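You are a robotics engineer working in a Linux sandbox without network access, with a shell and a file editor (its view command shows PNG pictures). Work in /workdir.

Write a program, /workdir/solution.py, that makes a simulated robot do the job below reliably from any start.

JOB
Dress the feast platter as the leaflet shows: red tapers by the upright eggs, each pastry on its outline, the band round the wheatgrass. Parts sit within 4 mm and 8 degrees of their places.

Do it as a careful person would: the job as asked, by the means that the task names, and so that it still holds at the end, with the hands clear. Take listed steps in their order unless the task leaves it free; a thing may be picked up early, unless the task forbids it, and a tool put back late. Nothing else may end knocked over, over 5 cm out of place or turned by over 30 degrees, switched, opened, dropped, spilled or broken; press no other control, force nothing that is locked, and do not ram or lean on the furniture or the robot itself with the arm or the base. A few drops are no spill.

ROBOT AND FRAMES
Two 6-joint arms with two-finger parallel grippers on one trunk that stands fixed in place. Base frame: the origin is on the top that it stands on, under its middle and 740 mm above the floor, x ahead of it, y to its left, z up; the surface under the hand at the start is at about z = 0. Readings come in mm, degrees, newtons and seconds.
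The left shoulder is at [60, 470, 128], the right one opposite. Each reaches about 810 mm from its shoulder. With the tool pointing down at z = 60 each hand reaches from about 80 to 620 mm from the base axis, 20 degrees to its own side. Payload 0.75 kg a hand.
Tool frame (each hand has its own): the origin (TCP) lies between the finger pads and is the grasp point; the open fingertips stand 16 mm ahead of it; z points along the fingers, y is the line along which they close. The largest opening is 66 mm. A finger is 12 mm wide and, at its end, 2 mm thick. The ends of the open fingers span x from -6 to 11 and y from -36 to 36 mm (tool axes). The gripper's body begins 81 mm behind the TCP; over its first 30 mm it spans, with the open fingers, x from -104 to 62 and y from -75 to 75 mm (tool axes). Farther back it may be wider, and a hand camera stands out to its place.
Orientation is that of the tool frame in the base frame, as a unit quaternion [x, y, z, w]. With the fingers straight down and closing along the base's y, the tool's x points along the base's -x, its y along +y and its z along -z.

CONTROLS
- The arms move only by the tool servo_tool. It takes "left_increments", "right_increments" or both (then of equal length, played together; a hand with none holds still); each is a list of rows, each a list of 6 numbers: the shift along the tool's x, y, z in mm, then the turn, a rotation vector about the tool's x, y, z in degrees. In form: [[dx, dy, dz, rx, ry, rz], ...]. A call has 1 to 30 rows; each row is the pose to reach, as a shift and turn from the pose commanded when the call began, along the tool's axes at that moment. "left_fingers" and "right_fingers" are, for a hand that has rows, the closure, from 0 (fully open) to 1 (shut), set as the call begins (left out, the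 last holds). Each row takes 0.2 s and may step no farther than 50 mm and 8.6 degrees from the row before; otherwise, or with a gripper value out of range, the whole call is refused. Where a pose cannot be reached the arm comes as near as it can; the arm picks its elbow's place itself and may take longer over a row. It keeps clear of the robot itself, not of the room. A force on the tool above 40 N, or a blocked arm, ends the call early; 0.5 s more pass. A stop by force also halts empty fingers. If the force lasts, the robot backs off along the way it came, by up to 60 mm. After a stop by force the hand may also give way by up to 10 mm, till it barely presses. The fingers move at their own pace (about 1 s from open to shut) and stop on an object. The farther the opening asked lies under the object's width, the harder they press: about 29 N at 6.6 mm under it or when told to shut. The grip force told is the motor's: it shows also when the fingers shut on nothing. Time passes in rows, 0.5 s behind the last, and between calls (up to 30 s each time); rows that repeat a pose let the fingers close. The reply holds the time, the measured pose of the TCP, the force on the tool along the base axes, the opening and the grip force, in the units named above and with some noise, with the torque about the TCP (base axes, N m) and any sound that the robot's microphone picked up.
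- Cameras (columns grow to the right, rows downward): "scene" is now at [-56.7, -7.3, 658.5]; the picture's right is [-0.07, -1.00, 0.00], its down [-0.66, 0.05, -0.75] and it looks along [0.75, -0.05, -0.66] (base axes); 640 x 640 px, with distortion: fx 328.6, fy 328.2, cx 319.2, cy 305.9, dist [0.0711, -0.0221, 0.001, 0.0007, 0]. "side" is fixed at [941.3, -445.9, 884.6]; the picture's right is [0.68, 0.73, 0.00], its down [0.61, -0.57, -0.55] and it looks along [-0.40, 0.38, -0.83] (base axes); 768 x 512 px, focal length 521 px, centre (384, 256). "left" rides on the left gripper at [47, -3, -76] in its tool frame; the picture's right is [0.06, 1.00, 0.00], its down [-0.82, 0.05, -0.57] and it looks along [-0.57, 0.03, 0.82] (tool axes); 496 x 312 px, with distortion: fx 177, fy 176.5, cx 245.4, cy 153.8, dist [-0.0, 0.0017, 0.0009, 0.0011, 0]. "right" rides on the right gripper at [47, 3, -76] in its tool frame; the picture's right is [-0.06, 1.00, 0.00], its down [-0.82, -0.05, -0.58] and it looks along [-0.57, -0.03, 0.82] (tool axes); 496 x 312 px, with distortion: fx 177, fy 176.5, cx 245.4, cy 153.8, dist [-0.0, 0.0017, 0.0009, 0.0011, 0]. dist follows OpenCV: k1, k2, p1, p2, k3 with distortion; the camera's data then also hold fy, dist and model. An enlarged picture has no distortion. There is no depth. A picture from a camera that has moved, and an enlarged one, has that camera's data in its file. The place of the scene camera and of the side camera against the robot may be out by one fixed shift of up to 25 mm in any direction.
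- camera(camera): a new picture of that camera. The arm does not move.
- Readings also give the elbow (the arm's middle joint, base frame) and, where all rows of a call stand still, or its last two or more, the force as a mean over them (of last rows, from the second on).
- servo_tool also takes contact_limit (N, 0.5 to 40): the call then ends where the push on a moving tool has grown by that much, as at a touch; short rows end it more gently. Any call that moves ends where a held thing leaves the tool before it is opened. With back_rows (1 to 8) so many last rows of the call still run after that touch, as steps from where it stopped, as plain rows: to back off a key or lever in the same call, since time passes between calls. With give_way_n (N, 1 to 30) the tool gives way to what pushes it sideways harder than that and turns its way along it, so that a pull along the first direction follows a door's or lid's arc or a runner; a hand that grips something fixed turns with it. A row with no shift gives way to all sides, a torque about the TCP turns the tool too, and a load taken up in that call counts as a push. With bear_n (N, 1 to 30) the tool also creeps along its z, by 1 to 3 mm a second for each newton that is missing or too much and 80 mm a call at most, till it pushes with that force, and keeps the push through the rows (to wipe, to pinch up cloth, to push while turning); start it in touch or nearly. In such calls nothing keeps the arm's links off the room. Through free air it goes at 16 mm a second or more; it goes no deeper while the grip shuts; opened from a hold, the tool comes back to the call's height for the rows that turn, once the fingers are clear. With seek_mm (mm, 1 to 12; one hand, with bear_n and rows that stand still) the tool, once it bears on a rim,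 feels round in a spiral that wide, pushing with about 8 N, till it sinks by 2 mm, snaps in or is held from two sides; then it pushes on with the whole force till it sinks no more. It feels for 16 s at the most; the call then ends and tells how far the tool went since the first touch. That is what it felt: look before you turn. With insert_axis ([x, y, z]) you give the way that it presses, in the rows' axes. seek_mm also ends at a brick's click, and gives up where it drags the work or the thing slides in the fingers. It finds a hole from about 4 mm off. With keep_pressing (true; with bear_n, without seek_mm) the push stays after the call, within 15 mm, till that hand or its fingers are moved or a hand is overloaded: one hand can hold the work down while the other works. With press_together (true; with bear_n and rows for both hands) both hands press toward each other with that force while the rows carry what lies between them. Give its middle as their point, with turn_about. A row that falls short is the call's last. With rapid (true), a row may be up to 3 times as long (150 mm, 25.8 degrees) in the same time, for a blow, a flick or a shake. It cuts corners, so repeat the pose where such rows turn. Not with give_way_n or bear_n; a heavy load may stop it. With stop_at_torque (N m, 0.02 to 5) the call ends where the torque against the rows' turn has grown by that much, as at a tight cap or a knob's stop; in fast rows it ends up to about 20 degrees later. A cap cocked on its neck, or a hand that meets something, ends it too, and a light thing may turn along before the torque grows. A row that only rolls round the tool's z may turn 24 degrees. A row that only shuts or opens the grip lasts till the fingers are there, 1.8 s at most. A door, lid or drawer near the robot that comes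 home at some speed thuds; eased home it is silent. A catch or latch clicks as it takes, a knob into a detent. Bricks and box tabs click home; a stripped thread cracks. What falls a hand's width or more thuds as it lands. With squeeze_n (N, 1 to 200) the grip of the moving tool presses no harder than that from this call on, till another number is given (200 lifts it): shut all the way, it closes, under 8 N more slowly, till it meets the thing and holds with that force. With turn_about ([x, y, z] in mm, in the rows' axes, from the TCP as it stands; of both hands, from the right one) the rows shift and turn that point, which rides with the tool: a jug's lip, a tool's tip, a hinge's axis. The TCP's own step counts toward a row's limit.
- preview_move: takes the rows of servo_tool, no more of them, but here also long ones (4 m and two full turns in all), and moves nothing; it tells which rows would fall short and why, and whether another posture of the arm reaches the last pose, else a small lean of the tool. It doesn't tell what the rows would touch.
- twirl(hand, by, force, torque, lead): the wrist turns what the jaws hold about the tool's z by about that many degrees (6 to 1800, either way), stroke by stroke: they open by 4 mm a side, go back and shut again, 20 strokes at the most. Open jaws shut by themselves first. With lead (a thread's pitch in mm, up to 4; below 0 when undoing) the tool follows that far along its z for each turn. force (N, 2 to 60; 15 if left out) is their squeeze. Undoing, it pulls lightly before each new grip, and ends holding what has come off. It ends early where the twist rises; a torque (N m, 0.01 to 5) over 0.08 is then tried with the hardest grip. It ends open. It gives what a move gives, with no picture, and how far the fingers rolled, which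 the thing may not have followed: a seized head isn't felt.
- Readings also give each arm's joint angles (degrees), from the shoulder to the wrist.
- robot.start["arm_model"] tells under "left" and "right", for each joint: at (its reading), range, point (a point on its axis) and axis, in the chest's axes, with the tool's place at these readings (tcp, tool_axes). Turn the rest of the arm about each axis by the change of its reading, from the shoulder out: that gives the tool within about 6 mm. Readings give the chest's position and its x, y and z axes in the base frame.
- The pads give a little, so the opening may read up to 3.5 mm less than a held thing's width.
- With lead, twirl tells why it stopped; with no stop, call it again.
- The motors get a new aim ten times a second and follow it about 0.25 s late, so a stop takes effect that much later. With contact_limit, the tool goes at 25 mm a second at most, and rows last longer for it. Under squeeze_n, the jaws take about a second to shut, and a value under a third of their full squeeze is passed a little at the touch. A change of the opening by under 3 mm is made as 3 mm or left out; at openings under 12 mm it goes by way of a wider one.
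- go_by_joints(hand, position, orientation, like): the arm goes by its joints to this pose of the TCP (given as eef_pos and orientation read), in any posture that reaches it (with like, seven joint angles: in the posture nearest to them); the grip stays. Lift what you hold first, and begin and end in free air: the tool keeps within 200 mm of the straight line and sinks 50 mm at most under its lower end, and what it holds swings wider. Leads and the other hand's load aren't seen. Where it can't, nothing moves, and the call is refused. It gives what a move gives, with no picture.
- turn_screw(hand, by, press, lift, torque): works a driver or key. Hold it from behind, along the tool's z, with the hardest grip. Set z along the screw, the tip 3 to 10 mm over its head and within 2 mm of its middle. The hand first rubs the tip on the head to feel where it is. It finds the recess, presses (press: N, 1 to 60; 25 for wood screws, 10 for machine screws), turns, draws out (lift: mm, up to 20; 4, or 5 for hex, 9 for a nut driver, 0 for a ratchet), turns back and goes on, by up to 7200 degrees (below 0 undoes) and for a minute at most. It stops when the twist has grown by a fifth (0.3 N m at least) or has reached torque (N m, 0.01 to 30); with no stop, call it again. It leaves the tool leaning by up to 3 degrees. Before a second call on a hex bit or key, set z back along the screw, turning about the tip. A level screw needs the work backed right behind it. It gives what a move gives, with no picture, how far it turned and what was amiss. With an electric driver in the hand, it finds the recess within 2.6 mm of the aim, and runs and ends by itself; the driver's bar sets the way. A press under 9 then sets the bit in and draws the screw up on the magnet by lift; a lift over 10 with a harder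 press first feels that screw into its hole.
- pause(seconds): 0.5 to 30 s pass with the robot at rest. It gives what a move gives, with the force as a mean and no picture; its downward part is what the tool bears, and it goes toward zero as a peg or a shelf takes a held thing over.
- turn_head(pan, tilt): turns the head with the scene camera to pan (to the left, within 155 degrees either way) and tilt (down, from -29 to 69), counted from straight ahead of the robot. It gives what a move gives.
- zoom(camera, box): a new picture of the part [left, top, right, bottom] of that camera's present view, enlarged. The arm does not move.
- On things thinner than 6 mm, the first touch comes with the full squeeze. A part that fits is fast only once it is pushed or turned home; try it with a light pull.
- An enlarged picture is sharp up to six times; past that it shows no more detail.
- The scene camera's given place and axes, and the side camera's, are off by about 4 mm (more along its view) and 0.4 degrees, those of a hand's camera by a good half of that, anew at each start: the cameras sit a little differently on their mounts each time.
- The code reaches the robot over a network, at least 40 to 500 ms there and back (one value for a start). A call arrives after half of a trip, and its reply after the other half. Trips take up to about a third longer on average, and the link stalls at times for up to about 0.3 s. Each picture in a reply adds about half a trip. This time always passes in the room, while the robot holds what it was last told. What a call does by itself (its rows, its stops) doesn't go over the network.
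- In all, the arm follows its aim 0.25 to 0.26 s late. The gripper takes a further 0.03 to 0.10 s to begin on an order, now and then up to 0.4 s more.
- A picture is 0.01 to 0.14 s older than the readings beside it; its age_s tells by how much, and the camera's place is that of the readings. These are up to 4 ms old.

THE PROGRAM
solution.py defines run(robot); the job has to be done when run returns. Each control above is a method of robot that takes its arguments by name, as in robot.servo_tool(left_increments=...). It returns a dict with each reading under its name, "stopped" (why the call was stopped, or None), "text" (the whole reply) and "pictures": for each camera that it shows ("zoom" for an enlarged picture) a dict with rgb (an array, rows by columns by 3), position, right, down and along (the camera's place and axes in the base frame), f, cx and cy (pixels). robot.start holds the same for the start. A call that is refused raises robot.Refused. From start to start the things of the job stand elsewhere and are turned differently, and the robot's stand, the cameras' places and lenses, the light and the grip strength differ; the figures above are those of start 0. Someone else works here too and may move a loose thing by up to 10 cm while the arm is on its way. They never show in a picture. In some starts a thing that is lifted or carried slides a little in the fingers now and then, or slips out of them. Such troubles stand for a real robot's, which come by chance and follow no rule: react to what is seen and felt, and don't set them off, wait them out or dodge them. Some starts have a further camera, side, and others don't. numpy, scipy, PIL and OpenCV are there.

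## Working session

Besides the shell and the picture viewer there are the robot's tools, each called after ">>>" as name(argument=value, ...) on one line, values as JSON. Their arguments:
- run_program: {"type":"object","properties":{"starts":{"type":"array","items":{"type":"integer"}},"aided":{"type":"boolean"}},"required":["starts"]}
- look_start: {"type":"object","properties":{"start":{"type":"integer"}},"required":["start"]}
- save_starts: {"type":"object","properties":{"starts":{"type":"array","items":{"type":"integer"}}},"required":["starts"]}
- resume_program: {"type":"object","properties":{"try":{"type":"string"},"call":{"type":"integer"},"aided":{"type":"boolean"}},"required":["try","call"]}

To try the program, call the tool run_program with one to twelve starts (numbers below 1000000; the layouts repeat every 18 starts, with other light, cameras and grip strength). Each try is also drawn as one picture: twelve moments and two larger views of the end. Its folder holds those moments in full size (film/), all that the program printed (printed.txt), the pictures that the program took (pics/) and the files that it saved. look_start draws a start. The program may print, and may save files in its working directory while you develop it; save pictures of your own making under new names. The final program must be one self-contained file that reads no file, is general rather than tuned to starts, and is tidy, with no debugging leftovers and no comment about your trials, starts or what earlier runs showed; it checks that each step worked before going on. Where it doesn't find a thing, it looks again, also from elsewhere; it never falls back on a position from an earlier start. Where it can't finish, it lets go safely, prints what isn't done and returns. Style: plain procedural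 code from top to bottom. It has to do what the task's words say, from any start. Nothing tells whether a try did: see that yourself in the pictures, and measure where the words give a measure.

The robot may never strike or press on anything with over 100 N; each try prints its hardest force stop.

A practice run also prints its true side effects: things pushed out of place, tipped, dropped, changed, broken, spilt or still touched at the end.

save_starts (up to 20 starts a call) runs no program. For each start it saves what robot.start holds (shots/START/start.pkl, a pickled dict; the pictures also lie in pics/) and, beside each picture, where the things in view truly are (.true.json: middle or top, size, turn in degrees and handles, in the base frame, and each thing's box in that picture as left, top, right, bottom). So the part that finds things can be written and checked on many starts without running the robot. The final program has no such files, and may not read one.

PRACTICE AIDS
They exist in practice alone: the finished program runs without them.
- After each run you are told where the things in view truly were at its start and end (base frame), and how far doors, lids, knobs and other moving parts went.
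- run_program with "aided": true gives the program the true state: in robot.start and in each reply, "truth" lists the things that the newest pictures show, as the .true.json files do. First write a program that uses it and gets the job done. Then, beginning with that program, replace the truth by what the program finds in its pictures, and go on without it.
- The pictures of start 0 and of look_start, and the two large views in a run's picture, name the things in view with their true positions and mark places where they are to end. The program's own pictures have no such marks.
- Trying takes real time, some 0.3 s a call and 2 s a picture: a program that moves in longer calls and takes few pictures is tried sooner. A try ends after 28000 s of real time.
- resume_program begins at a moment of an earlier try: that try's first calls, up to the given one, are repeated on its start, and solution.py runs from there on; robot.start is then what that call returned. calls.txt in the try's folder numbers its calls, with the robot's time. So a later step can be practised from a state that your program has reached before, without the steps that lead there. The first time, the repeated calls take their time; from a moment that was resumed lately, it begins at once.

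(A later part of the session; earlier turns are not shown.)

>>> run_program(starts=[64,82,100,118,136,154,172,190,208,226], aided=true)

```text
start 64: the program ran to its end; ended at 232 s after 134 calls; force stops 0; side effects: none; picture: runs/022_start64/film.png
truly, at the start (base frame, mm): copper feast platter middle [499.0, -35.0, 13.0], turned 89.0 degrees; wheatgrass pot middle [498.0, -441.0, 59.0], turned 138.0 degrees; red band middle [515.0, -305.0, 19.0], turned 90.0 degrees; red taper middle [385.0, -435.0, 55.0], turned 90.0 degrees; red taper middle [385.0, -285.0, 55.0], turned 90.0 degrees; red taper middle [438.0, -360.0, 55.0], turned 90.0 degrees; yellow taper middle [385.0, -360.0, 55.0], turned 90.0 degrees; yellow taper middle [438.0, -435.0, 55.0], turned 90.0 degrees; yellow taper middle [438.0, -285.0, 55.0], turned 90.0 degrees; feast egg middle [688.0, -388.0, 27.0], turned 177.0 degrees; feast egg middle [600.0, -360.0, 39.0], turned 90.0 degrees; feast egg middle [600.0, -282.0, 39.0], turned 90.0 degrees; saffron pakhlava middle [417.0, 202.0, 24.0], turned 33.0 degrees; saffron pakhlava middle [428.0, 273.0, 24.0], turned -177.0 degrees; saffron pakhlava middle [424.0, 348.0, 24.0], turned -177.0 degrees; saffron pakhlava middle [528.0, 203.0, 24.0], turned -177.0 degrees
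truly, at the end (base frame, mm): copper feast platter middle [499.0, -35.0, 13.0], turned 89.0 degrees; wheatgrass pot middle [498.0, -441.0, 59.0], turned 138.0 degrees; red band middle [515.0, -305.0, 19.0], turned 90.0 degrees; red taper middle [385.0, -435.0, 55.0], turned 90.0 degrees; red taper middle [385.0, -285.0, 55.0], turned 90.0 degrees; red taper middle [438.0, -360.0, 55.0], turned 90.0 degrees; yellow taper middle [385.0, -360.0, 55.0], turned 90.0 degrees; yellow taper middle [438.0, -435.0, 55.0], turned 90.0 degrees; yellow taper middle [438.0, -285.0, 55.0], turned 90.0 degrees; feast egg middle [688.0, -388.0, 27.0], turned 177.0 degrees; feast egg middle [600.0, -360.0, 39.0], turned 90.0 degrees; feast egg middle [600.0, -282.0, 39.0], turned 90.0 degrees; saffron pakhlava middle [406.0, 203.0, 24.0], turned 31.0 degrees; saffron pakhlava middle [419.0, 274.0, 24.0], turned -179.0 degrees; saffron pakhlava middle [417.0, 349.0, 24.0], turned -179.0 degrees; saffron pakhlava middle [517.0, 201.0, 24.0], turned -179.0 degrees
Not done: one pot is not in its place; one red taper is not in its place; one red taper is not in its place; one red taper is not in its place; one yellow taper is not in its place; one yellow taper is not in its place; one yellow taper is not in its place; one band is not in its place; one egg is not in its place; one egg is not in its place; one egg is not in its place; one pakhlava is not in its place; one pakhlava is not in its place; one pakhlava is not in its place; one pakhlava is not in its place; one pakhlava is not in its place; one pakhlava is not in its place; one shekerbura is not in its place; one shekerbura is not in its place; one shekerbura is not in its place.

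start 82: the program ran to its end; ended at 363 s after 166 calls; force stops 0; side effects: none; picture: runs/022_start82/film.png
truly, at the start (base frame, mm): copper feast platter middle [499.0, -35.0, 13.0], turned 89.0 degrees; wheatgrass pot middle [498.0, -441.0, 59.0], turned 138.0 degrees; red band middle [515.0, -305.0, 19.0], turned 90.0 degrees; red taper middle [385.0, -435.0, 55.0], turned 90.0 degrees; red taper middle [385.0, -285.0, 55.0], turned 90.0 degrees; red taper middle [438.0, -360.0, 55.0], turned 90.0 degrees; yellow taper middle [385.0, -360.0, 55.0], turned 90.0 degrees; yellow taper middle [438.0, -435.0, 55.0], turned 90.0 degrees; yellow taper middle [438.0, -285.0, 55.0], turned 90.0 degrees; feast egg middle [688.0, -388.0, 27.0], turned 177.0 degrees; feast egg middle [600.0, -360.0, 39.0], turned 90.0 degrees; feast egg middle [600.0, -282.0, 39.0], turned 90.0 degrees; saffron pakhlava middle [417.0, 202.0, 24.0], turned 33.0 degrees; saffron pakhlava middle [428.0, 273.0, 24.0], turned -177.0 degrees; saffron pakhlava middle [424.0, 348.0, 24.0], turned -177.0 degrees; saffron pakhlava middle [528.0, 203.0, 24.0], turned -177.0 degrees
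truly, at the end (base frame, mm): copper feast platter middle [499.0, -35.0, 13.0], turned 89.0 degrees; wheatgrass pot middle [498.0, -441.0, 59.0], turned 138.0 degrees; red band middle [515.0, -305.0, 19.0], turned 90.0 degrees; red taper middle [385.0, -435.0, 55.0], turned 90.0 degrees; red taper middle [385.0, -285.0, 55.0], turned 90.0 degrees; red taper middle [438.0, -360.0, 55.0], turned 90.0 degrees; yellow taper middle [385.0, -360.0, 55.0], turned 90.0 degrees; yellow taper middle [438.0, -435.0, 55.0], turned 90.0 degrees; yellow taper middle [438.0, -285.0, 55.0], turned 90.0 degrees; feast egg middle [688.0, -388.0, 27.0], turned 177.0 degrees; feast egg middle [600.0, -360.0, 39.0], turned 90.0 degrees; feast egg middle [600.0, -282.0, 39.0], turned 90.0 degrees; saffron pakhlava middle [403.0, 203.0, 24.0], turned 31.0 degrees; saffron pakhlava middle [416.0, 274.0, 24.0], turned -180.0 degrees; saffron pakhlava middle [415.0, 349.0, 24.0], turned -180.0 degrees; saffron pakhlava middle [514.0, 200.0, 24.0], turned -179.0 degrees
Trouble: a move was stopped: stopped in row 4 (left hand): the held thing left the tool; the commanded pose is now the measured one
Not done: one pot is not in its place; one red taper is not in its place; one red taper is not in its place; one red taper is not in its place; one yellow taper is not in its place; one yellow taper is not in its place; one yellow taper is not in its place; one band is not in its place; one egg is not in its place; one egg is not in its place; one egg is not in its place; one pakhlava is not in its place; one pakhlava is not in its place; one pakhlava is not in its place; one pakhlava is not in its place; one pakhlava is not in its place; one pakhlava is not in its place; one shekerbura is not in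 its place; one shekerbura is not in its place; one shekerbura is not in its place.

start 100: the program ran to its end; ended at 332 s after 181 calls; force stops 0; side effects: none; picture: runs/022_start100/film.png
truly, at the start (base frame, mm): copper feast platter middle [499.0, -35.0, 13.0], turned 89.0 degrees; wheatgrass pot middle [498.0, -441.0, 59.0], turned 138.0 degrees; red band middle [515.0, -305.0, 19.0], turned 90.0 degrees; red taper middle [385.0, -435.0, 55.0], turned 90.0 degrees; red taper middle [385.0, -285.0, 55.0], turned 90.0 degrees; red taper middle [438.0, -360.0, 55.0], turned 90.0 degrees; yellow taper middle [385.0, -360.0, 55.0], turned 90.0 degrees; yellow taper middle [438.0, -435.0, 55.0], turned 90.0 degrees; yellow taper middle [438.0, -285.0, 55.0], turned 90.0 degrees; feast egg middle [688.0, -388.0, 27.0], turned 177.0 degrees; feast egg middle [600.0, -360.0, 39.0], turned 90.0 degrees; feast egg middle [600.0, -282.0, 39.0], turned 90.0 degrees; saffron pakhlava middle [417.0, 202.0, 24.0], turned 33.0 degrees; saffron pakhlava middle [428.0, 273.0, 24.0], turned -177.0 degrees; saffron pakhlava middle [424.0, 348.0, 24.0], turned -177.0 degrees; saffron pakhlava middle [528.0, 203.0, 24.0], turned -177.0 degrees
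truly, at the end (base frame, mm): copper feast platter middle [499.0, -35.0, 13.0], turned 89.0 degrees; wheatgrass pot middle [498.0, -441.0, 59.0], turned 138.0 degrees; red band middle [515.0, -305.0, 19.0], turned 90.0 degrees; red taper middle [385.0, -435.0, 55.0], turned 90.0 degrees; red taper middle [385.0, -285.0, 55.0], turned 90.0 degrees; red taper middle [438.0, -360.0, 55.0], turned 90.0 degrees; yellow taper middle [385.0, -360.0, 55.0], turned 90.0 degrees; yellow taper middle [438.0, -435.0, 55.0], turned 90.0 degrees; yellow taper middle [438.0, -285.0, 55.0], turned 90.0 degrees; feast egg middle [688.0, -388.0, 27.0], turned 177.0 degrees; feast egg middle [600.0, -360.0, 39.0], turned 90.0 degrees; feast egg middle [600.0, -282.0, 39.0], turned 90.0 degrees; saffron pakhlava middle [412.0, 203.0, 24.0], turned 32.0 degrees; saffron pakhlava middle [424.0, 274.0, 24.0], turned -178.0 degrees; saffron pakhlava middle [421.0, 349.0, 24.0], turned -178.0 degrees; saffron pakhlava middle [523.0, 203.0, 24.0], turned -178.0 degrees
Not done: one pot is not in its place; one red taper is not in its place; one red taper is not in its place; one red taper is not in its place; one yellow taper is not in its place; one yellow taper is not in its place; one yellow taper is not in its place; one band is not in its place; one egg is not in its place; one egg is not in its place; one egg is not in its place; one pakhlava is not in its place; one pakhlava is not in its place; one pakhlava is not in its place; one pakhlava is not in its place; one pakhlava is not in its place; one pakhlava is not in its place; one shekerbura is not in its place; one shekerbura is not in its place; one shekerbura is not in its place.

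start 118: the program ran to its end; ended at 753 s after 267 calls; force stops 0; side effects: none; picture: runs/022_start118/film.png
truly, at the start (base frame, mm): copper feast platter middle [499.0, -35.0, 13.0], turned 89.0 degrees; wheatgrass pot middle [498.0, -441.0, 59.0], turned 138.0 degrees; red band middle [515.0, -305.0, 19.0], turned 90.0 degrees; red taper middle [385.0, -435.0, 55.0], turned 90.0 degrees; red taper middle [385.0, -285.0, 55.0], turned 90.0 degrees; red taper middle [438.0, -360.0, 55.0], turned 90.0 degrees; yellow taper middle [385.0, -360.0, 55.0], turned 90.0 degrees; yellow taper middle [438.0, -435.0, 55.0], turned 90.0 degrees; yellow taper middle [438.0, -285.0, 55.0], turned 90.0 degrees; feast egg middle [688.0, -388.0, 27.0], turned 177.0 degrees; feast egg middle [600.0, -360.0, 39.0], turned 90.0 degrees; feast egg middle [600.0, -282.0, 39.0], turned 90.0 degrees; saffron pakhlava middle [417.0, 202.0, 24.0], turned 33.0 degrees; saffron pakhlava middle [428.0, 273.0, 24.0], turned -177.0 degrees; saffron pakhlava middle [424.0, 348.0, 24.0], turned -177.0 degrees; saffron pakhlava middle [528.0, 203.0, 24.0], turned -177.0 degrees
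truly, at the end (base frame, mm): copper feast platter middle [499.0, -35.0, 13.0], turned 89.0 degrees; wheatgrass pot middle [498.0, -441.0, 59.0], turned 138.0 degrees; red band middle [515.0, -305.0, 19.0], turned 90.0 degrees; red taper middle [385.0, -435.0, 55.0], turned 90.0 degrees; red taper middle [385.0, -285.0, 55.0], turned 90.0 degrees; red taper middle [438.0, -360.0, 55.0], turned 90.0 degrees; yellow taper middle [385.0, -360.0, 55.0], turned 90.0 degrees; yellow taper middle [438.0, -435.0, 55.0], turned 90.0 degrees; yellow taper middle [438.0, -285.0, 55.0], turned 90.0 degrees; feast egg middle [688.0, -388.0, 27.0], turned 177.0 degrees; feast egg middle [600.0, -360.0, 39.0], turned 90.0 degrees; feast egg middle [600.0, -282.0, 39.0], turned 90.0 degrees; saffron pakhlava middle [407.0, 207.0, 24.0], turned 30.0 degrees; saffron pakhlava middle [420.0, 277.0, 24.0], turned -179.0 degrees; saffron pakhlava middle [418.0, 352.0, 24.0], turned -179.0 degrees; saffron pakhlava middle [519.0, 204.0, 24.0], turned -179.0 degrees
Trouble: not found
Trouble: the upturned shekerbura slipped out
Trouble: no way was found to move the upturned shekerbura
Trouble: no way was found to move the upturned shekerbura
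Trouble: no way was found to move the upturned shekerbura
Trouble: no way was found to move the upturned shekerbura
Trouble: no way was found to move the upturned shekerbura
Trouble: not found
Not done: one pot is not in its place; one red taper is not in its place; one red taper is not in its place; one red taper is not in its place; one yellow taper is not in its place; one yellow taper is not in its place; one yellow taper is not in its place; one band is not in its place; one egg is not in its place; one egg is not in its place; one egg is not in its place; one pakhlava is not in its place; one pakhlava is not in its place; one pakhlava is not in its place; one pakhlava is not in its place; one pakhlava is not in its place; one pakhlava is not in its place; one shekerbura is not in its place; one shekerbura is not in its place; one shekerbura is not in its place.

start 136: the program ran to its end; ended at 535 s after 296 calls; force stops 0; side effects: none; picture: runs/022_start136/film.png
truly, at the start (base frame, mm): copper feast platter middle [499.0, -35.0, 13.0], turned 89.0 degrees; wheatgrass pot middle [498.0, -441.0, 59.0], turned 138.0 degrees; red band middle [515.0, -305.0, 19.0], turned 90.0 degrees; red taper middle [385.0, -435.0, 55.0], turned 90.0 degrees; red taper middle [385.0, -285.0, 55.0], turned 90.0 degrees; red taper middle [438.0, -360.0, 55.0], turned 90.0 degrees; yellow taper middle [385.0, -360.0, 55.0], turned 90.0 degrees; yellow taper middle [438.0, -435.0, 55.0], turned 90.0 degrees; yellow taper middle [438.0, -285.0, 55.0], turned 90.0 degrees; feast egg middle [688.0, -388.0, 27.0], turned 177.0 degrees; feast egg middle [600.0, -360.0, 39.0], turned 90.0 degrees; feast egg middle [600.0, -282.0, 39.0], turned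 90.0 degrees; saffron pakhlava middle [417.0, 202.0, 24.0], turned 33.0 degrees; saffron pakhlava middle [428.0, 273.0, 24.0], turned -177.0 degrees; saffron pakhlava middle [424.0, 348.0, 24.0], turned -177.0 degrees; saffron pakhlava middle [528.0, 203.0, 24.0], turned -177.0 degrees
truly, at the end (base frame, mm): copper feast platter middle [499.0, -35.0, 13.0], turned 89.0 degrees; wheatgrass pot middle [498.0, -441.0, 59.0], turned 138.0 degrees; red band middle [515.0, -305.0, 19.0], turned 90.0 degrees; red taper middle [385.0, -435.0, 55.0], turned 90.0 degrees; red taper middle [385.0, -285.0, 55.0], turned 90.0 degrees; red taper middle [438.0, -360.0, 55.0], turned 90.0 degrees; yellow taper middle [385.0, -360.0, 55.0], turned 90.0 degrees; yellow taper middle [438.0, -435.0, 55.0], turned 90.0 degrees; yellow taper middle [438.0, -285.0, 55.0], turned 90.0 degrees; feast egg middle [688.0, -388.0, 27.0], turned 177.0 degrees; feast egg middle [600.0, -360.0, 39.0], turned 90.0 degrees; feast egg middle [600.0, -282.0, 39.0], turned 90.0 degrees; saffron pakhlava middle [397.0, 221.0, 24.0], turned 29.0 degrees; saffron pakhlava middle [413.0, 292.0, 24.0], turned 178.0 degrees; saffron pakhlava middle [415.0, 367.0, 24.0], turned 178.0 degrees; saffron pakhlava middle [507.0, 214.0, 24.0], turned 178.0 degrees
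Trouble: a move was stopped: stopped in row 4 (left hand): the held thing left the tool; the commanded pose is now the measured one
Trouble: not found
Trouble: not found
Trouble: not found
Trouble: not found
Trouble: not found
Trouble: not found
Not done: one pot is not in its place; one red taper is not in its place; one red taper is not in its place; one red taper is not in its place; one yellow taper is not in its place; one yellow taper is not in its place; one yellow taper is not in its place; one band is not in its place; one egg is not in its place; one egg is not in its place; one egg is not in its place; one pakhlava is not in its place; one pakhlava is not in its place; one pakhlava is not in its place; one pakhlava is not in its place; one pakhlava is not in its place; one pakhlava is not in its place; one shekerbura is not in its place; one shekerbura is not in its place; one shekerbura is not in its place.

start 154: the program ran to its end; ended at 252 s after 140 calls; force stops 0; side effects: none; picture: runs/022_start154/film.png
truly, at the start (base frame, mm): copper feast platter middle [499.0, -35.0, 13.0], turned 89.0 degrees; wheatgrass pot middle [498.0, -441.0, 59.0], turned 138.0 degrees; red band middle [515.0, -305.0, 19.0], turned 90.0 degrees; red taper middle [385.0, -435.0, 55.0], turned 90.0 degrees; red taper middle [385.0, -285.0, 55.0], turned 90.0 degrees; red taper middle [438.0, -360.0, 55.0], turned 90.0 degrees; yellow taper middle [385.0, -360.0, 55.0], turned 90.0 degrees; yellow taper middle [438.0, -435.0, 55.0], turned 90.0 degrees; yellow taper middle [438.0, -285.0, 55.0], turned 90.0 degrees; feast egg middle [688.0, -388.0, 27.0], turned 177.0 degrees; feast egg middle [600.0, -360.0, 39.0], turned 90.0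 degrees; feast egg middle [600.0, -282.0, 39.0], turned 90.0 degrees; saffron pakhlava middle [417.0, 202.0, 24.0], turned 33.0 degrees; saffron pakhlava middle [428.0, 273.0, 24.0], turned -177.0 degrees; saffron pakhlava middle [424.0, 348.0, 24.0], turned -177.0 degrees; saffron pakhlava middle [528.0, 203.0, 24.0], turned -177.0 degrees
truly, at the end (base frame, mm): copper feast platter middle [499.0, -35.0, 13.0], turned 89.0 degrees; wheatgrass pot middle [498.0, -441.0, 59.0], turned 138.0 degrees; red band middle [515.0, -305.0, 19.0], turned 90.0 degrees; red taper middle [385.0, -435.0, 55.0], turned 90.0 degrees; red taper middle [385.0, -285.0, 55.0], turned 90.0 degrees; red taper middle [438.0, -360.0, 55.0], turned 90.0 degrees; yellow taper middle [385.0, -360.0, 55.0], turned 90.0 degrees; yellow taper middle [438.0, -435.0, 55.0], turned 90.0 degrees; yellow taper middle [438.0, -285.0, 55.0], turned 90.0 degrees; feast egg middle [688.0, -388.0, 27.0], turned 177.0 degrees; feast egg middle [600.0, -360.0, 39.0], turned 90.0 degrees; feast egg middle [600.0, -282.0, 39.0], turned 90.0 degrees; saffron pakhlava middle [413.0, 202.0, 24.0], turned 32.0 degrees; saffron pakhlava middle [424.0, 273.0, 24.0], turned -178.0 degrees; saffron pakhlava middle [422.0, 348.0, 24.0], turned -178.0 degrees; saffron pakhlava middle [524.0, 202.0, 24.0], turned -178.0 degrees
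Not done: one pot is not in its place; one red taper is not in its place; one red taper is not in its place; one red taper is not in its place; one yellow taper is not in its place; one yellow taper is not in its place; one yellow taper is not in its place; one band is not in its place; one egg is not in its place; one egg is not in its place; one egg is not in its place; one pakhlava is not in its place; one pakhlava is not in its place; one pakhlava is not in its place; one pakhlava is not in its place; one pakhlava is not in its place; one pakhlava is not in its place; one shekerbura is not in its place; one shekerbura is not in its place; one shekerbura is not in its place.

start 172: the program ran to its end; ended at 259 s after 137 calls; force stops 0; side effects: none; picture: runs/022_start172/film.png
truly, at the start (base frame, mm): copper feast platter middle [499.0, -35.0, 13.0], turned 89.0 degrees; wheatgrass pot middle [498.0, -441.0, 59.0], turned 138.0 degrees; red band middle [515.0, -305.0, 19.0], turned 90.0 degrees; red taper middle [385.0, -435.0, 55.0], turned 90.0 degrees; red taper middle [385.0, -285.0, 55.0], turned 90.0 degrees; red taper middle [438.0, -360.0, 55.0], turned 90.0 degrees; yellow taper middle [385.0, -360.0, 55.0], turned 90.0 degrees; yellow taper middle [438.0, -435.0, 55.0], turned 90.0 degrees; yellow taper middle [438.0, -285.0, 55.0], turned 90.0 degrees; feast egg middle [688.0, -388.0, 27.0], turned 177.0 degrees; feast egg middle [600.0, -360.0, 39.0], turned 90.0 degrees; feast egg middle [600.0, -282.0, 39.0], turned 90.0 degrees; saffron pakhlava middle [417.0, 202.0, 24.0], turned 33.0 degrees; saffron pakhlava middle [428.0, 273.0, 24.0], turned -177.0 degrees; saffron pakhlava middle [424.0, 348.0, 24.0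], turned -177.0 degrees; saffron pakhlava middle [528.0, 203.0, 24.0], turned -177.0 degrees
truly, at the end (base frame, mm): copper feast platter middle [499.0, -35.0, 13.0], turned 89.0 degrees; wheatgrass pot middle [498.0, -441.0, 59.0], turned 138.0 degrees; red band middle [515.0, -305.0, 19.0], turned 90.0 degrees; red taper middle [385.0, -435.0, 55.0], turned 90.0 degrees; red taper middle [385.0, -285.0, 55.0], turned 90.0 degrees; red taper middle [438.0, -360.0, 55.0], turned 90.0 degrees; yellow taper middle [385.0, -360.0, 55.0], turned 90.0 degrees; yellow taper middle [438.0, -435.0, 55.0], turned 90.0 degrees; yellow taper middle [438.0, -285.0, 55.0], turned 90.0 degrees; feast egg middle [688.0, -388.0, 27.0], turned 177.0 degrees; feast egg middle [600.0, -360.0, 39.0], turned 90.0 degrees; feast egg middle [600.0, -282.0, 39.0], turned 90.0 degrees; saffron pakhlava middle [413.0, 202.0, 24.0], turned 32.0 degrees; saffron pakhlava middle [424.0, 274.0, 24.0], turned -178.0 degrees; saffron pakhlava middle [421.0, 349.0, 24.0], turned -178.0 degrees; saffron pakhlava middle [524.0, 203.0, 24.0], turned -178.0 degrees
Not done: one pot is not in its place; one red taper is not in its place; one red taper is not in its place; one red taper is not in its place; one yellow taper is not in its place; one yellow taper is not in its place; one yellow taper is not in its place; one band is not in its place; one egg is not in its place; one egg is not in its place; one egg is not in its place; one pakhlava is not in its place; one pakhlava is not in its place; one pakhlava is not in its place; one pakhlava is not in its place; one pakhlava is not in its place; one pakhlava is not in its place; one shekerbura is not in its place; one shekerbura is not in its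 place; one shekerbura is not in its place.

start 190: the program ran to its end; ended at 500 s after 268 calls; force stops 0; side effects: none; picture: runs/022_start190/film.png
truly, at the start (base frame, mm): copper feast platter middle [499.0, -35.0, 13.0], turned 90.0 degrees; wheatgrass pot middle [498.0, -441.0, 59.0], turned 138.0 degrees; red band middle [515.0, -305.0, 19.0], turned 90.0 degrees; red taper middle [385.0, -435.0, 55.0], turned 90.0 degrees; red taper middle [385.0, -285.0, 55.0], turned 90.0 degrees; red taper middle [438.0, -360.0, 55.0], turned 90.0 degrees; yellow taper middle [385.0, -360.0, 55.0], turned 90.0 degrees; yellow taper middle [438.0, -435.0, 55.0], turned 90.0 degrees; yellow taper middle [438.0, -285.0, 55.0], turned 90.0 degrees; feast egg middle [688.0, -388.0, 27.0], turned 177.0 degrees; feast egg middle [600.0, -360.0, 39.0], turned 90.0 degrees; feast egg middle [600.0, -282.0, 39.0], turned 90.0 degrees; saffron pakhlava middle [417.0, 202.0, 24.0], turned 33.0 degrees; saffron pakhlava middle [428.0, 273.0, 24.0], turned -177.0 degrees; saffron pakhlava middle [424.0, 348.0, 24.0], turned -177.0 degrees; saffron pakhlava middle [528.0, 203.0, 24.0], turned -177.0 degrees
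truly, at the end (base frame, mm): copper feast platter middle [499.0, -35.0, 13.0], turned 90.0 degrees; wheatgrass pot middle [498.0, -441.0, 59.0], turned 138.0 degrees; red band middle [515.0, -305.0, 19.0], turned 90.0 degrees; red taper middle [385.0, -435.0, 55.0], turned 90.0 degrees; red taper middle [385.0, -285.0, 55.0], turned 90.0 degrees; red taper middle [438.0, -360.0, 55.0], turned 90.0 degrees; yellow taper middle [385.0, -360.0, 55.0], turned 90.0 degrees; yellow taper middle [438.0, -435.0, 55.0], turned 90.0 degrees; yellow taper middle [438.0, -285.0, 55.0], turned 90.0 degrees; feast egg middle [688.0, -388.0, 27.0], turned 177.0 degrees; feast egg middle [600.0, -360.0, 39.0], turned 90.0 degrees; feast egg middle [600.0, -282.0, 39.0], turned 90.0 degrees; saffron pakhlava middle [403.0, 209.0, 24.0], turned 31.0 degrees; saffron pakhlava middle [416.0, 280.0, 24.0], turned -179.0 degrees; saffron pakhlava middle [415.0, 355.0, 24.0], turned -179.0 degrees; saffron pakhlava middle [514.0, 207.0, 24.0], turned -179.0 degrees
Trouble: a move was stopped: stopped in row 4 (left hand): the held thing left the tool; the commanded pose is now the measured one
Not done: one pot is not in its place; one red taper is not in its place; one red taper is not in its place; one red taper is not in its place; one yellow taper is not in its place; one yellow taper is not in its place; one yellow taper is not in its place; one band is not in its place; one egg is not in its place; one egg is not in its place; one egg is not in its place; one pakhlava is not in its place; one pakhlava is not in its place; one pakhlava is not in its place; one pakhlava is not in its place; one pakhlava is not in its place; one pakhlava is not in its place; one shekerbura is not in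 its place; one shekerbura is not in its place; one shekerbura is not in its place.

start 208: the program ran to its end; ended at 261 s after 134 calls; force stops 0; side effects: none; picture: runs/022_start208/film.png
truly, at the start (base frame, mm): copper feast platter middle [499.0, -35.0, 13.0], turned 89.0 degrees; wheatgrass pot middle [498.0, -441.0, 59.0], turned 138.0 degrees; red band middle [515.0, -305.0, 19.0], turned 90.0 degrees; red taper middle [385.0, -435.0, 55.0], turned 90.0 degrees; red taper middle [385.0, -285.0, 55.0], turned 90.0 degrees; red taper middle [438.0, -360.0, 55.0], turned 90.0 degrees; yellow taper middle [385.0, -360.0, 55.0], turned 90.0 degrees; yellow taper middle [438.0, -435.0, 55.0], turned 90.0 degrees; yellow taper middle [438.0, -285.0, 55.0], turned 90.0 degrees; feast egg middle [688.0, -388.0, 27.0], turned 177.0 degrees; feast egg middle [600.0, -360.0, 39.0], turned 90.0 degrees; feast egg middle [600.0, -282.0, 39.0], turned 90.0 degrees; saffron pakhlava middle [417.0, 202.0, 24.0], turned 33.0 degrees; saffron pakhlava middle [428.0, 273.0, 24.0], turned -177.0 degrees; saffron pakhlava middle [424.0, 348.0, 24.0], turned -177.0 degrees; saffron pakhlava middle [528.0, 203.0, 24.0], turned -177.0 degrees
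truly, at the end (base frame, mm): copper feast platter middle [499.0, -35.0, 13.0], turned 89.0 degrees; wheatgrass pot middle [498.0, -441.0, 59.0], turned 138.0 degrees; red band middle [515.0, -305.0, 19.0], turned 90.0 degrees; red taper middle [385.0, -435.0, 55.0], turned 90.0 degrees; red taper middle [385.0, -285.0, 55.0], turned 90.0 degrees; red taper middle [438.0, -360.0, 55.0], turned 90.0 degrees; yellow taper middle [385.0, -360.0, 55.0], turned 90.0 degrees; yellow taper middle [438.0, -435.0, 55.0], turned 90.0 degrees; yellow taper middle [438.0, -285.0, 55.0], turned 90.0 degrees; feast egg middle [688.0, -388.0, 27.0], turned 177.0 degrees; feast egg middle [600.0, -360.0, 39.0], turned 90.0 degrees; feast egg middle [600.0, -282.0, 39.0], turned 90.0 degrees; saffron pakhlava middle [411.0, 203.0, 24.0], turned 32.0 degrees; saffron pakhlava middle [423.0, 274.0, 24.0], turned -178.0 degrees; saffron pakhlava middle [420.0, 349.0, 24.0], turned -178.0 degrees; saffron pakhlava middle [522.0, 202.0, 24.0], turned -178.0 degrees
Not done: one pot is not in its place; one red taper is not in its place; one red taper is not in its place; one red taper is not in its place; one yellow taper is not in its place; one yellow taper is not in its place; one yellow taper is not in its place; one band is not in its place; one egg is not in its place; one egg is not in its place; one egg is not in its place; one pakhlava is not in its place; one pakhlava is not in its place; one pakhlava is not in its place; one pakhlava is not in its place; one pakhlava is not in its place; one pakhlava is not in its place; one shekerbura is not in its place; one shekerbura is not in its place; one shekerbura is not in its place.

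start 226: the program ran to its end; ended at 272 s after 137 calls; force stops 0; side effects: none; picture: runs/022_start226/film.png
truly, at the start (base frame, mm): copper feast platter middle [499.0, -35.0, 13.0], turned 89.0 degrees; wheatgrass pot middle [498.0, -441.0, 59.0], turned 138.0 degrees; red band middle [515.0, -305.0, 19.0], turned 90.0 degrees; red taper middle [385.0, -435.0, 55.0], turned 90.0 degrees; red taper middle [385.0, -285.0, 55.0], turned 90.0 degrees; red taper middle [438.0, -360.0, 55.0], turned 90.0 degrees; yellow taper middle [385.0, -360.0, 55.0], turned 90.0 degrees; yellow taper middle [438.0, -435.0, 55.0], turned 90.0 degrees; yellow taper middle [438.0, -285.0, 55.0], turned 90.0 degrees; feast egg middle [688.0, -388.0, 27.0], turned 177.0 degrees; feast egg middle [600.0, -360.0, 39.0], turned 90.0 degrees; feast egg middle [600.0, -282.0, 39.0], turned 90.0 degrees; saffron pakhlava middle [417.0, 202.0, 24.0], turned 33.0 degrees; saffron pakhlava middle [428.0, 273.0, 24.0], turned -177.0 degrees; saffron pakhlava middle [424.0, 348.0, 24.0], turned -177.0 degrees; saffron pakhlava middle [528.0, 203.0, 24.0], turned -177.0 degrees
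truly, at the end (base frame, mm): copper feast platter middle [499.0, -35.0, 13.0], turned 89.0 degrees; wheatgrass pot middle [498.0, -441.0, 59.0], turned 138.0 degrees; red band middle [515.0, -305.0, 19.0], turned 90.0 degrees; red taper middle [385.0, -435.0, 55.0], turned 90.0 degrees; red taper middle [385.0, -285.0, 55.0], turned 90.0 degrees; red taper middle [438.0, -360.0, 55.0], turned 90.0 degrees; yellow taper middle [385.0, -360.0, 55.0], turned 90.0 degrees; yellow taper middle [438.0, -435.0, 55.0], turned 90.0 degrees; yellow taper middle [438.0, -285.0, 55.0], turned 90.0 degrees; feast egg middle [688.0, -388.0, 27.0], turned 177.0 degrees; feast egg middle [600.0, -360.0, 39.0], turned 90.0 degrees; feast egg middle [600.0, -282.0, 39.0], turned 90.0 degrees; saffron pakhlava middle [414.0, 202.0, 24.0], turned 33.0 degrees; saffron pakhlava middle [425.0, 274.0, 24.0], turned -178.0 degrees; saffron pakhlava middle [422.0, 349.0, 24.0], turned -178.0 degrees; saffron pakhlava middle [525.0, 203.0, 24.0], turned -178.0 degrees
Not done: one pot is not in its place; one red taper is not in its place; one red taper is not in its place; one red taper is not in its place; one yellow taper is not in its place; one yellow taper is not in its place; one yellow taper is not in its place; one band is not in its place; one egg is not in its place; one egg is not in its place; one egg is not in its place; one pakhlava is not in its place; one pakhlava is not in its place; one pakhlava is not in its place; one pakhlava is not in its place; one pakhlava is not in its place; one pakhlava is not in its place; one shekerbura is not in its place; one shekerbura is not in its place; one shekerbura is not in its place.
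```

```bash
cd /workdir && for s in 64 82 100 118 136 154 172 190 208 226; do echo "== $s"; grep -E "VARIANT|TWIST|admit|PRINT|fingers \{'left': \(0.0|plan .*lean.*open [0-9]" runs/022_start$s/log.txt | grep -v "Not done" | sed -E "s/ +/ /g; s/; the commanded.*//; s/^ ?[0-9]+\/ ?[0-9]+ [0-9]+s //; s/shekerbura/moon/; s/G \[[^]]*\] //" | awk '!(/^plan/ && prev ~ /^plan/){print} {prev=$0}' | cut -c1-135 | head -16; done
```

```text
== 64
VARIANT 2
TWIST 50 [-44.1 -1.1 12. ] [ 0.5 5.1 21.9] moon [690.9 217.5 3.5] yaw 153 tilt 23 axis 18 lean 50 open 66
fingers {'left': (0.0, 27.5, 2.5)}
TWIST 50 [-45.7 2.3 12. ] [-3.5 3.9 20.6] moon [697.4 226.3 -0.2] yaw 172 tilt 1 axis 37 lean 45 open 66
fingers {'left': (0.0, 30.6, 2.0)}
plan moon [691.8 242.8 -0. ] ('lean 45 45 open 49 55 final 1', [[4.7, 1.7], [1.0, 1.0]])
fingers {'left': (0.0, 33.6, 4.6)}
PRINT DONE twists 2
== 82
VARIANT 0
TWIST 50 [-44.1 -1.1 12. ] [ 0.5 5.1 21.9] moon [689.6 213.9 2.5] yaw 153 tilt 23 axis 18 lean 50 open 66
fingers {'left': (0.0, 31.3, 2.9)}
TWIST 50 [-45.7 2.3 12. ] [-3.6 3.9 20.6] moon [691.2 222.6 -0.1] yaw 171 tilt 1 axis 36 lean 45 open 66
fingers {'left': (0.0, 33.2, 3.5)}
plan moon [679.4 223.4 -0. ] ('lean 46 46 open 55 55 final 1', [[3.5, 2.4], [1.2, 1.2]])
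fingers {'left': (0.0, 32.7, 2.9)}
PRINT Trouble: a move was stopped: stopped in row 4 (left hand): the held thing left the tool
fingers {'left': (0.0, 0.0, 18.7)}
plan moon [678.5 222.5 -0. ] ('lean 46 46 open 55 55 final 1', [[3.7, 2.4], [1.2, 1.2]])
fingers {'left': (0.0, 34.3, 3.8)}
PRINT DONE twists 2
== 100
VARIANT 1
TWIST -50 [-44.7 2.2 12. ] [ 2.1 -0.7 16.5] moon [686.6 212.5 15.5] yaw 148 tilt 27 axis 118 lean 41 open 66
fingers {'left': (0.0, 0.0, 0.1)}
TWIST -50 [-46.6 -2.1 12. ] [-8.9 -7.1 20.3] moon [701.4 217.4 -0.1] yaw 165 tilt 1 axis 105 lean 40 open 66
fingers {'left': (0.0, 0.0, 1.0)}
TWIST 50 [-45.5 2.3 12. ] [-3.6 3.9 20.6] moon [700.9 208.1 -0.1] yaw 166 tilt 1 axis 31 lean 45 open 66
fingers {'left': (0.0, 0.0, 0.0)}
TWIST 30 [-45.2 1.4 12. ] [ 0.1 1.8 20.5] moon [699.7 211.2 -0.2] yaw 175 tilt 1 axis 25 lean 50 open 66
fingers {'left': (0.0, 35.1, 4.2)}
plan moon [697.6 207.3 -0. ] ('lean 46 46 open 55 55 final 1', [[4.4, 2.4], [1.2, 1.2]])
fingers {'left': (0.0, 33.6, 4.3)}
PRINT DONE twists 4
== 118
VARIANT 3
TWIST -50 [8.6 2.1 0. ] [ 4.5 -0.1 21. ] moon [677.4 198.7 12.6] yaw 149 tilt 28 axis 119 lean 50 open 66
fingers {'left': (0.0, 0.0, 0.1)}
TWIST -50 [-46.5 -2. 12. ] [-8.7 -7.2 20.5] moon [690.9 199.7 -0.2] yaw 165 tilt 1 axis 105 lean 40 open 66
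fingers {'left': (0.0, 37.0, 2.9)}
TWIST 30 [-43.8 -4. 12. ] [-2.2 4.3 14.7] moon [666.9 166.5 13.5] yaw 44 tilt 35 axis 74 lean 35 open 66
fingers {'left': (0.0, 0.0, 2.3)}
PRINT Trouble: not found
admit upturned moon [687. 151.8 -0. ] yaw 18 tilt 1 a 0.92
plan upturned moon [687. 151.8 -0. ] ('lean 46 46 open 66 66 final 0', [[5.7, 2.4, 2.7, 9.6], [1.2, 1.2, 0.3, 0.3]])
fingers {'left': (0.0, 35.0, 3.0)}
PRINT Trouble: the upturned moon slipped out
fingers {'left': (0.0, 0.0, 17.5)}
admit upturned moon [682.1 -49.4 8.3] yaw -13 tilt 38 a 0.56
PRINT Trouble: no way was found to move the upturned moon
admit upturned moon [681.5 -46.6 8.8] yaw -91 tilt 38 a 0.55
== 136
VARIANT 3
TWIST -50 [ 8.6 2. -0. ] [ 2.3 -0.9 16.6] moon [679.9 222. 12.4] yaw 150 tilt 27 axis 120 lean 46 open 66
fingers {'left': (0.0, 0.0, 0.0)}
TWIST -50 [-46.8 -1.6 12. ] [-3.6 -3.9 20.6] moon [711.5 239.7 0.1] yaw 156 tilt 1 axis 111 lean 45 open 66
fingers {'left': (0.0, 33.1, 2.4)}
TWIST -50 [-47.5 -0.6 12. ] [-0.1 -1.7 20. ] moon [695.3 232.1 0.2] yaw 130 tilt 0 axis 100 lean 35 open 66
fingers {'left': (0.0, 36.7, 2.3)}
plan moon [696.3 237. -0. ] ('lean 45 45 open 66 66 final 1', [[4.3, 2.0], [2.8, 2.8]])
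fingers {'left': (0.0, 33.1, 3.4)}
PRINT Trouble: a move was stopped: stopped in row 4 (left hand): the held thing left the tool
fingers {'left': (0.0, 0.0, 18.5)}
admit moon [691.7 253.4 -0. ] yaw 134 tilt 0 a 0.84
TWIST -50 [-47.4 -0.8 12. ] [-0.1 -1.7 17.7] moon [691.4 252.8 0.2] yaw 134 tilt 0 axis 104 lean 35 open 66
fingers {'left': (0.0, 0.0, 17.2)}
admit moon [690.4 254.9 -0. ] yaw 137 tilt 0 a 0.83
TWIST -50 [-47.3 -1. 12. ] [-0. -1.8 20. ] moon [690.1 254.7 0.4] yaw 137 tilt 0 axis 107 lean 35 open 66
== 154
VARIANT 0
TWIST 50 [-44.7 -0.9 12. ] [ 0.3 4.2 22.2] moon [702. 214.8 3.4] yaw 160 tilt 22 axis 25 lean 45 open 66
fingers {'left': (0.0, 22.5, 1.6)}
TWIST 50 [-45.8 2.2 12. ] [ 0.1 1.7 18.1] moon [702.8 223.1 -0.1] yaw 175 tilt 1 axis 25 lean 45 open 66
fingers {'left': (0.0, 36.5, 3.1)}
plan moon [699.7 226.4 -0. ] ('lean 46 46 open 55 55 final 1', [[3.7, 2.4], [1.2, 1.2]])
fingers {'left': (0.0, 33.0, 3.7)}
PRINT DONE twists 2
== 172
VARIANT 0
TWIST 50 [-44.5 -1.6 12. ] [ 1.2 4.4 22.3] moon [676.5 211. 6.1] yaw 160 tilt 26 axis 25 lean 45 open 66
fingers {'left': (0.0, 0.0, 17.1)}
TWIST 50 [-45.7 2.3 12. ] [-3.5 4. 20.6] moon [682.2 215.1 -0.2] yaw 172 tilt 1 axis 37 lean 45 open 66
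fingers {'left': (0.0, 35.6, 4.1)}
plan moon [677.3 225.9 -0. ] ('lean 46 46 open 55 55 final 1', [[3.4, 2.4], [1.2, 1.2]])
fingers {'left': (0.0, 34.3, 3.8)}
PRINT DONE twists 2
== 190
VARIANT 1
TWIST -50 [-44.5 2.2 12. ] [ 4.4 0.1 20.9] moon [678.7 210.4 13.4] yaw 147 tilt 28 axis 117 lean 45 open 66
fingers {'left': (0.0, 0.0, 0.0)}
TWIST 50 [-45.4 2.4 12. ] [-8.6 7. 20.7] moon [692.4 211. 0.1] yaw 165 tilt 1 axis 45 lean 40 open 66
fingers {'left': (0.0, 19.7, 2.3)}
TWIST -50 [-46.6 -1.9 12. ] [-3.6 -4. 20.5] moon [690.6 227.4 0.4] yaw 165 tilt 1 axis 120 lean 45 open 66
fingers {'left': (0.0, 30.8, 2.3)}
TWIST -50 [-46.7 -1.7 12. ] [-3.5 -4. 20.6] moon [690.2 222.9 -0.1] yaw 160 tilt 1 axis 115 lean 45 open 66
fingers {'left': (0.0, 34.0, 3.0)}
admit moon [686.4 218.1 -0. ] yaw 148 tilt 0 a 0.79
TWIST -50 [-47. -1.3 12. ] [ 0.1 -1.7 20.4] moon [687. 218. 0.] yaw 148 tilt 1 axis 118 lean 45 open 66
fingers {'left': (0.0, 32.7, 1.8)}
admit moon [685.3 218.9 -0. ] yaw 143 tilt 0 a 0.80
TWIST -50 [-47.2 -1.2 12. ] [-0. -1.8 20.2] moon [685.8 218.8 0.1] yaw 143 tilt 1 axis 113 lean 40 open 66
fingers {'left': (0.0, 38.9, 2.2)}
admit moon [688.2 215.9 0. ] yaw 128 tilt 0 a 0.85
== 208
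VARIANT 0
TWIST 50 [-44.8 -1.3 12. ] [-0.2 4. 20.2] moon [689.5 224. 5.5] yaw 163 tilt 24 axis 28 lean 50 open 66
fingers {'left': (0.0, 0.0, 2.7)}
TWIST 50 [-45.5 2.3 12. ] [-3.5 3.9 20.6] moon [693.5 227.5 -0.1] yaw 167 tilt 1 axis 32 lean 45 open 66
fingers {'left': (0.0, 33.1, 2.2)}
plan moon [700.6 238.4 -0. ] ('lean 45 45 open 49 55 final 1', [[3.1, 1.7], [1.0, 1.0]])
fingers {'left': (0.0, 34.1, 4.4)}
PRINT DONE twists 2
== 226
VARIANT 0
TWIST 50 [-44.7 -1.7 12. ] [ 0.2 4. 20.3] moon [697.1 207.5 5.8] yaw 162 tilt 26 axis 27 lean 45 open 66
fingers {'left': (0.0, 0.0, 8.2)}
TWIST 50 [-45.8 2.2 12. ] [-3.5 3.8 20.5] moon [701.4 215.5 -0.2] yaw 172 tilt 2 axis 37 lean 40 open 66
fingers {'left': (0.0, 33.7, 3.3)}
plan moon [700.7 211.6 -0. ] ('lean 46 46 open 55 55 final 1', [[3.9, 2.4], [1.2, 1.2]])
fingers {'left': (0.0, 33.7, 4.3)}
PRINT DONE twists 2
```

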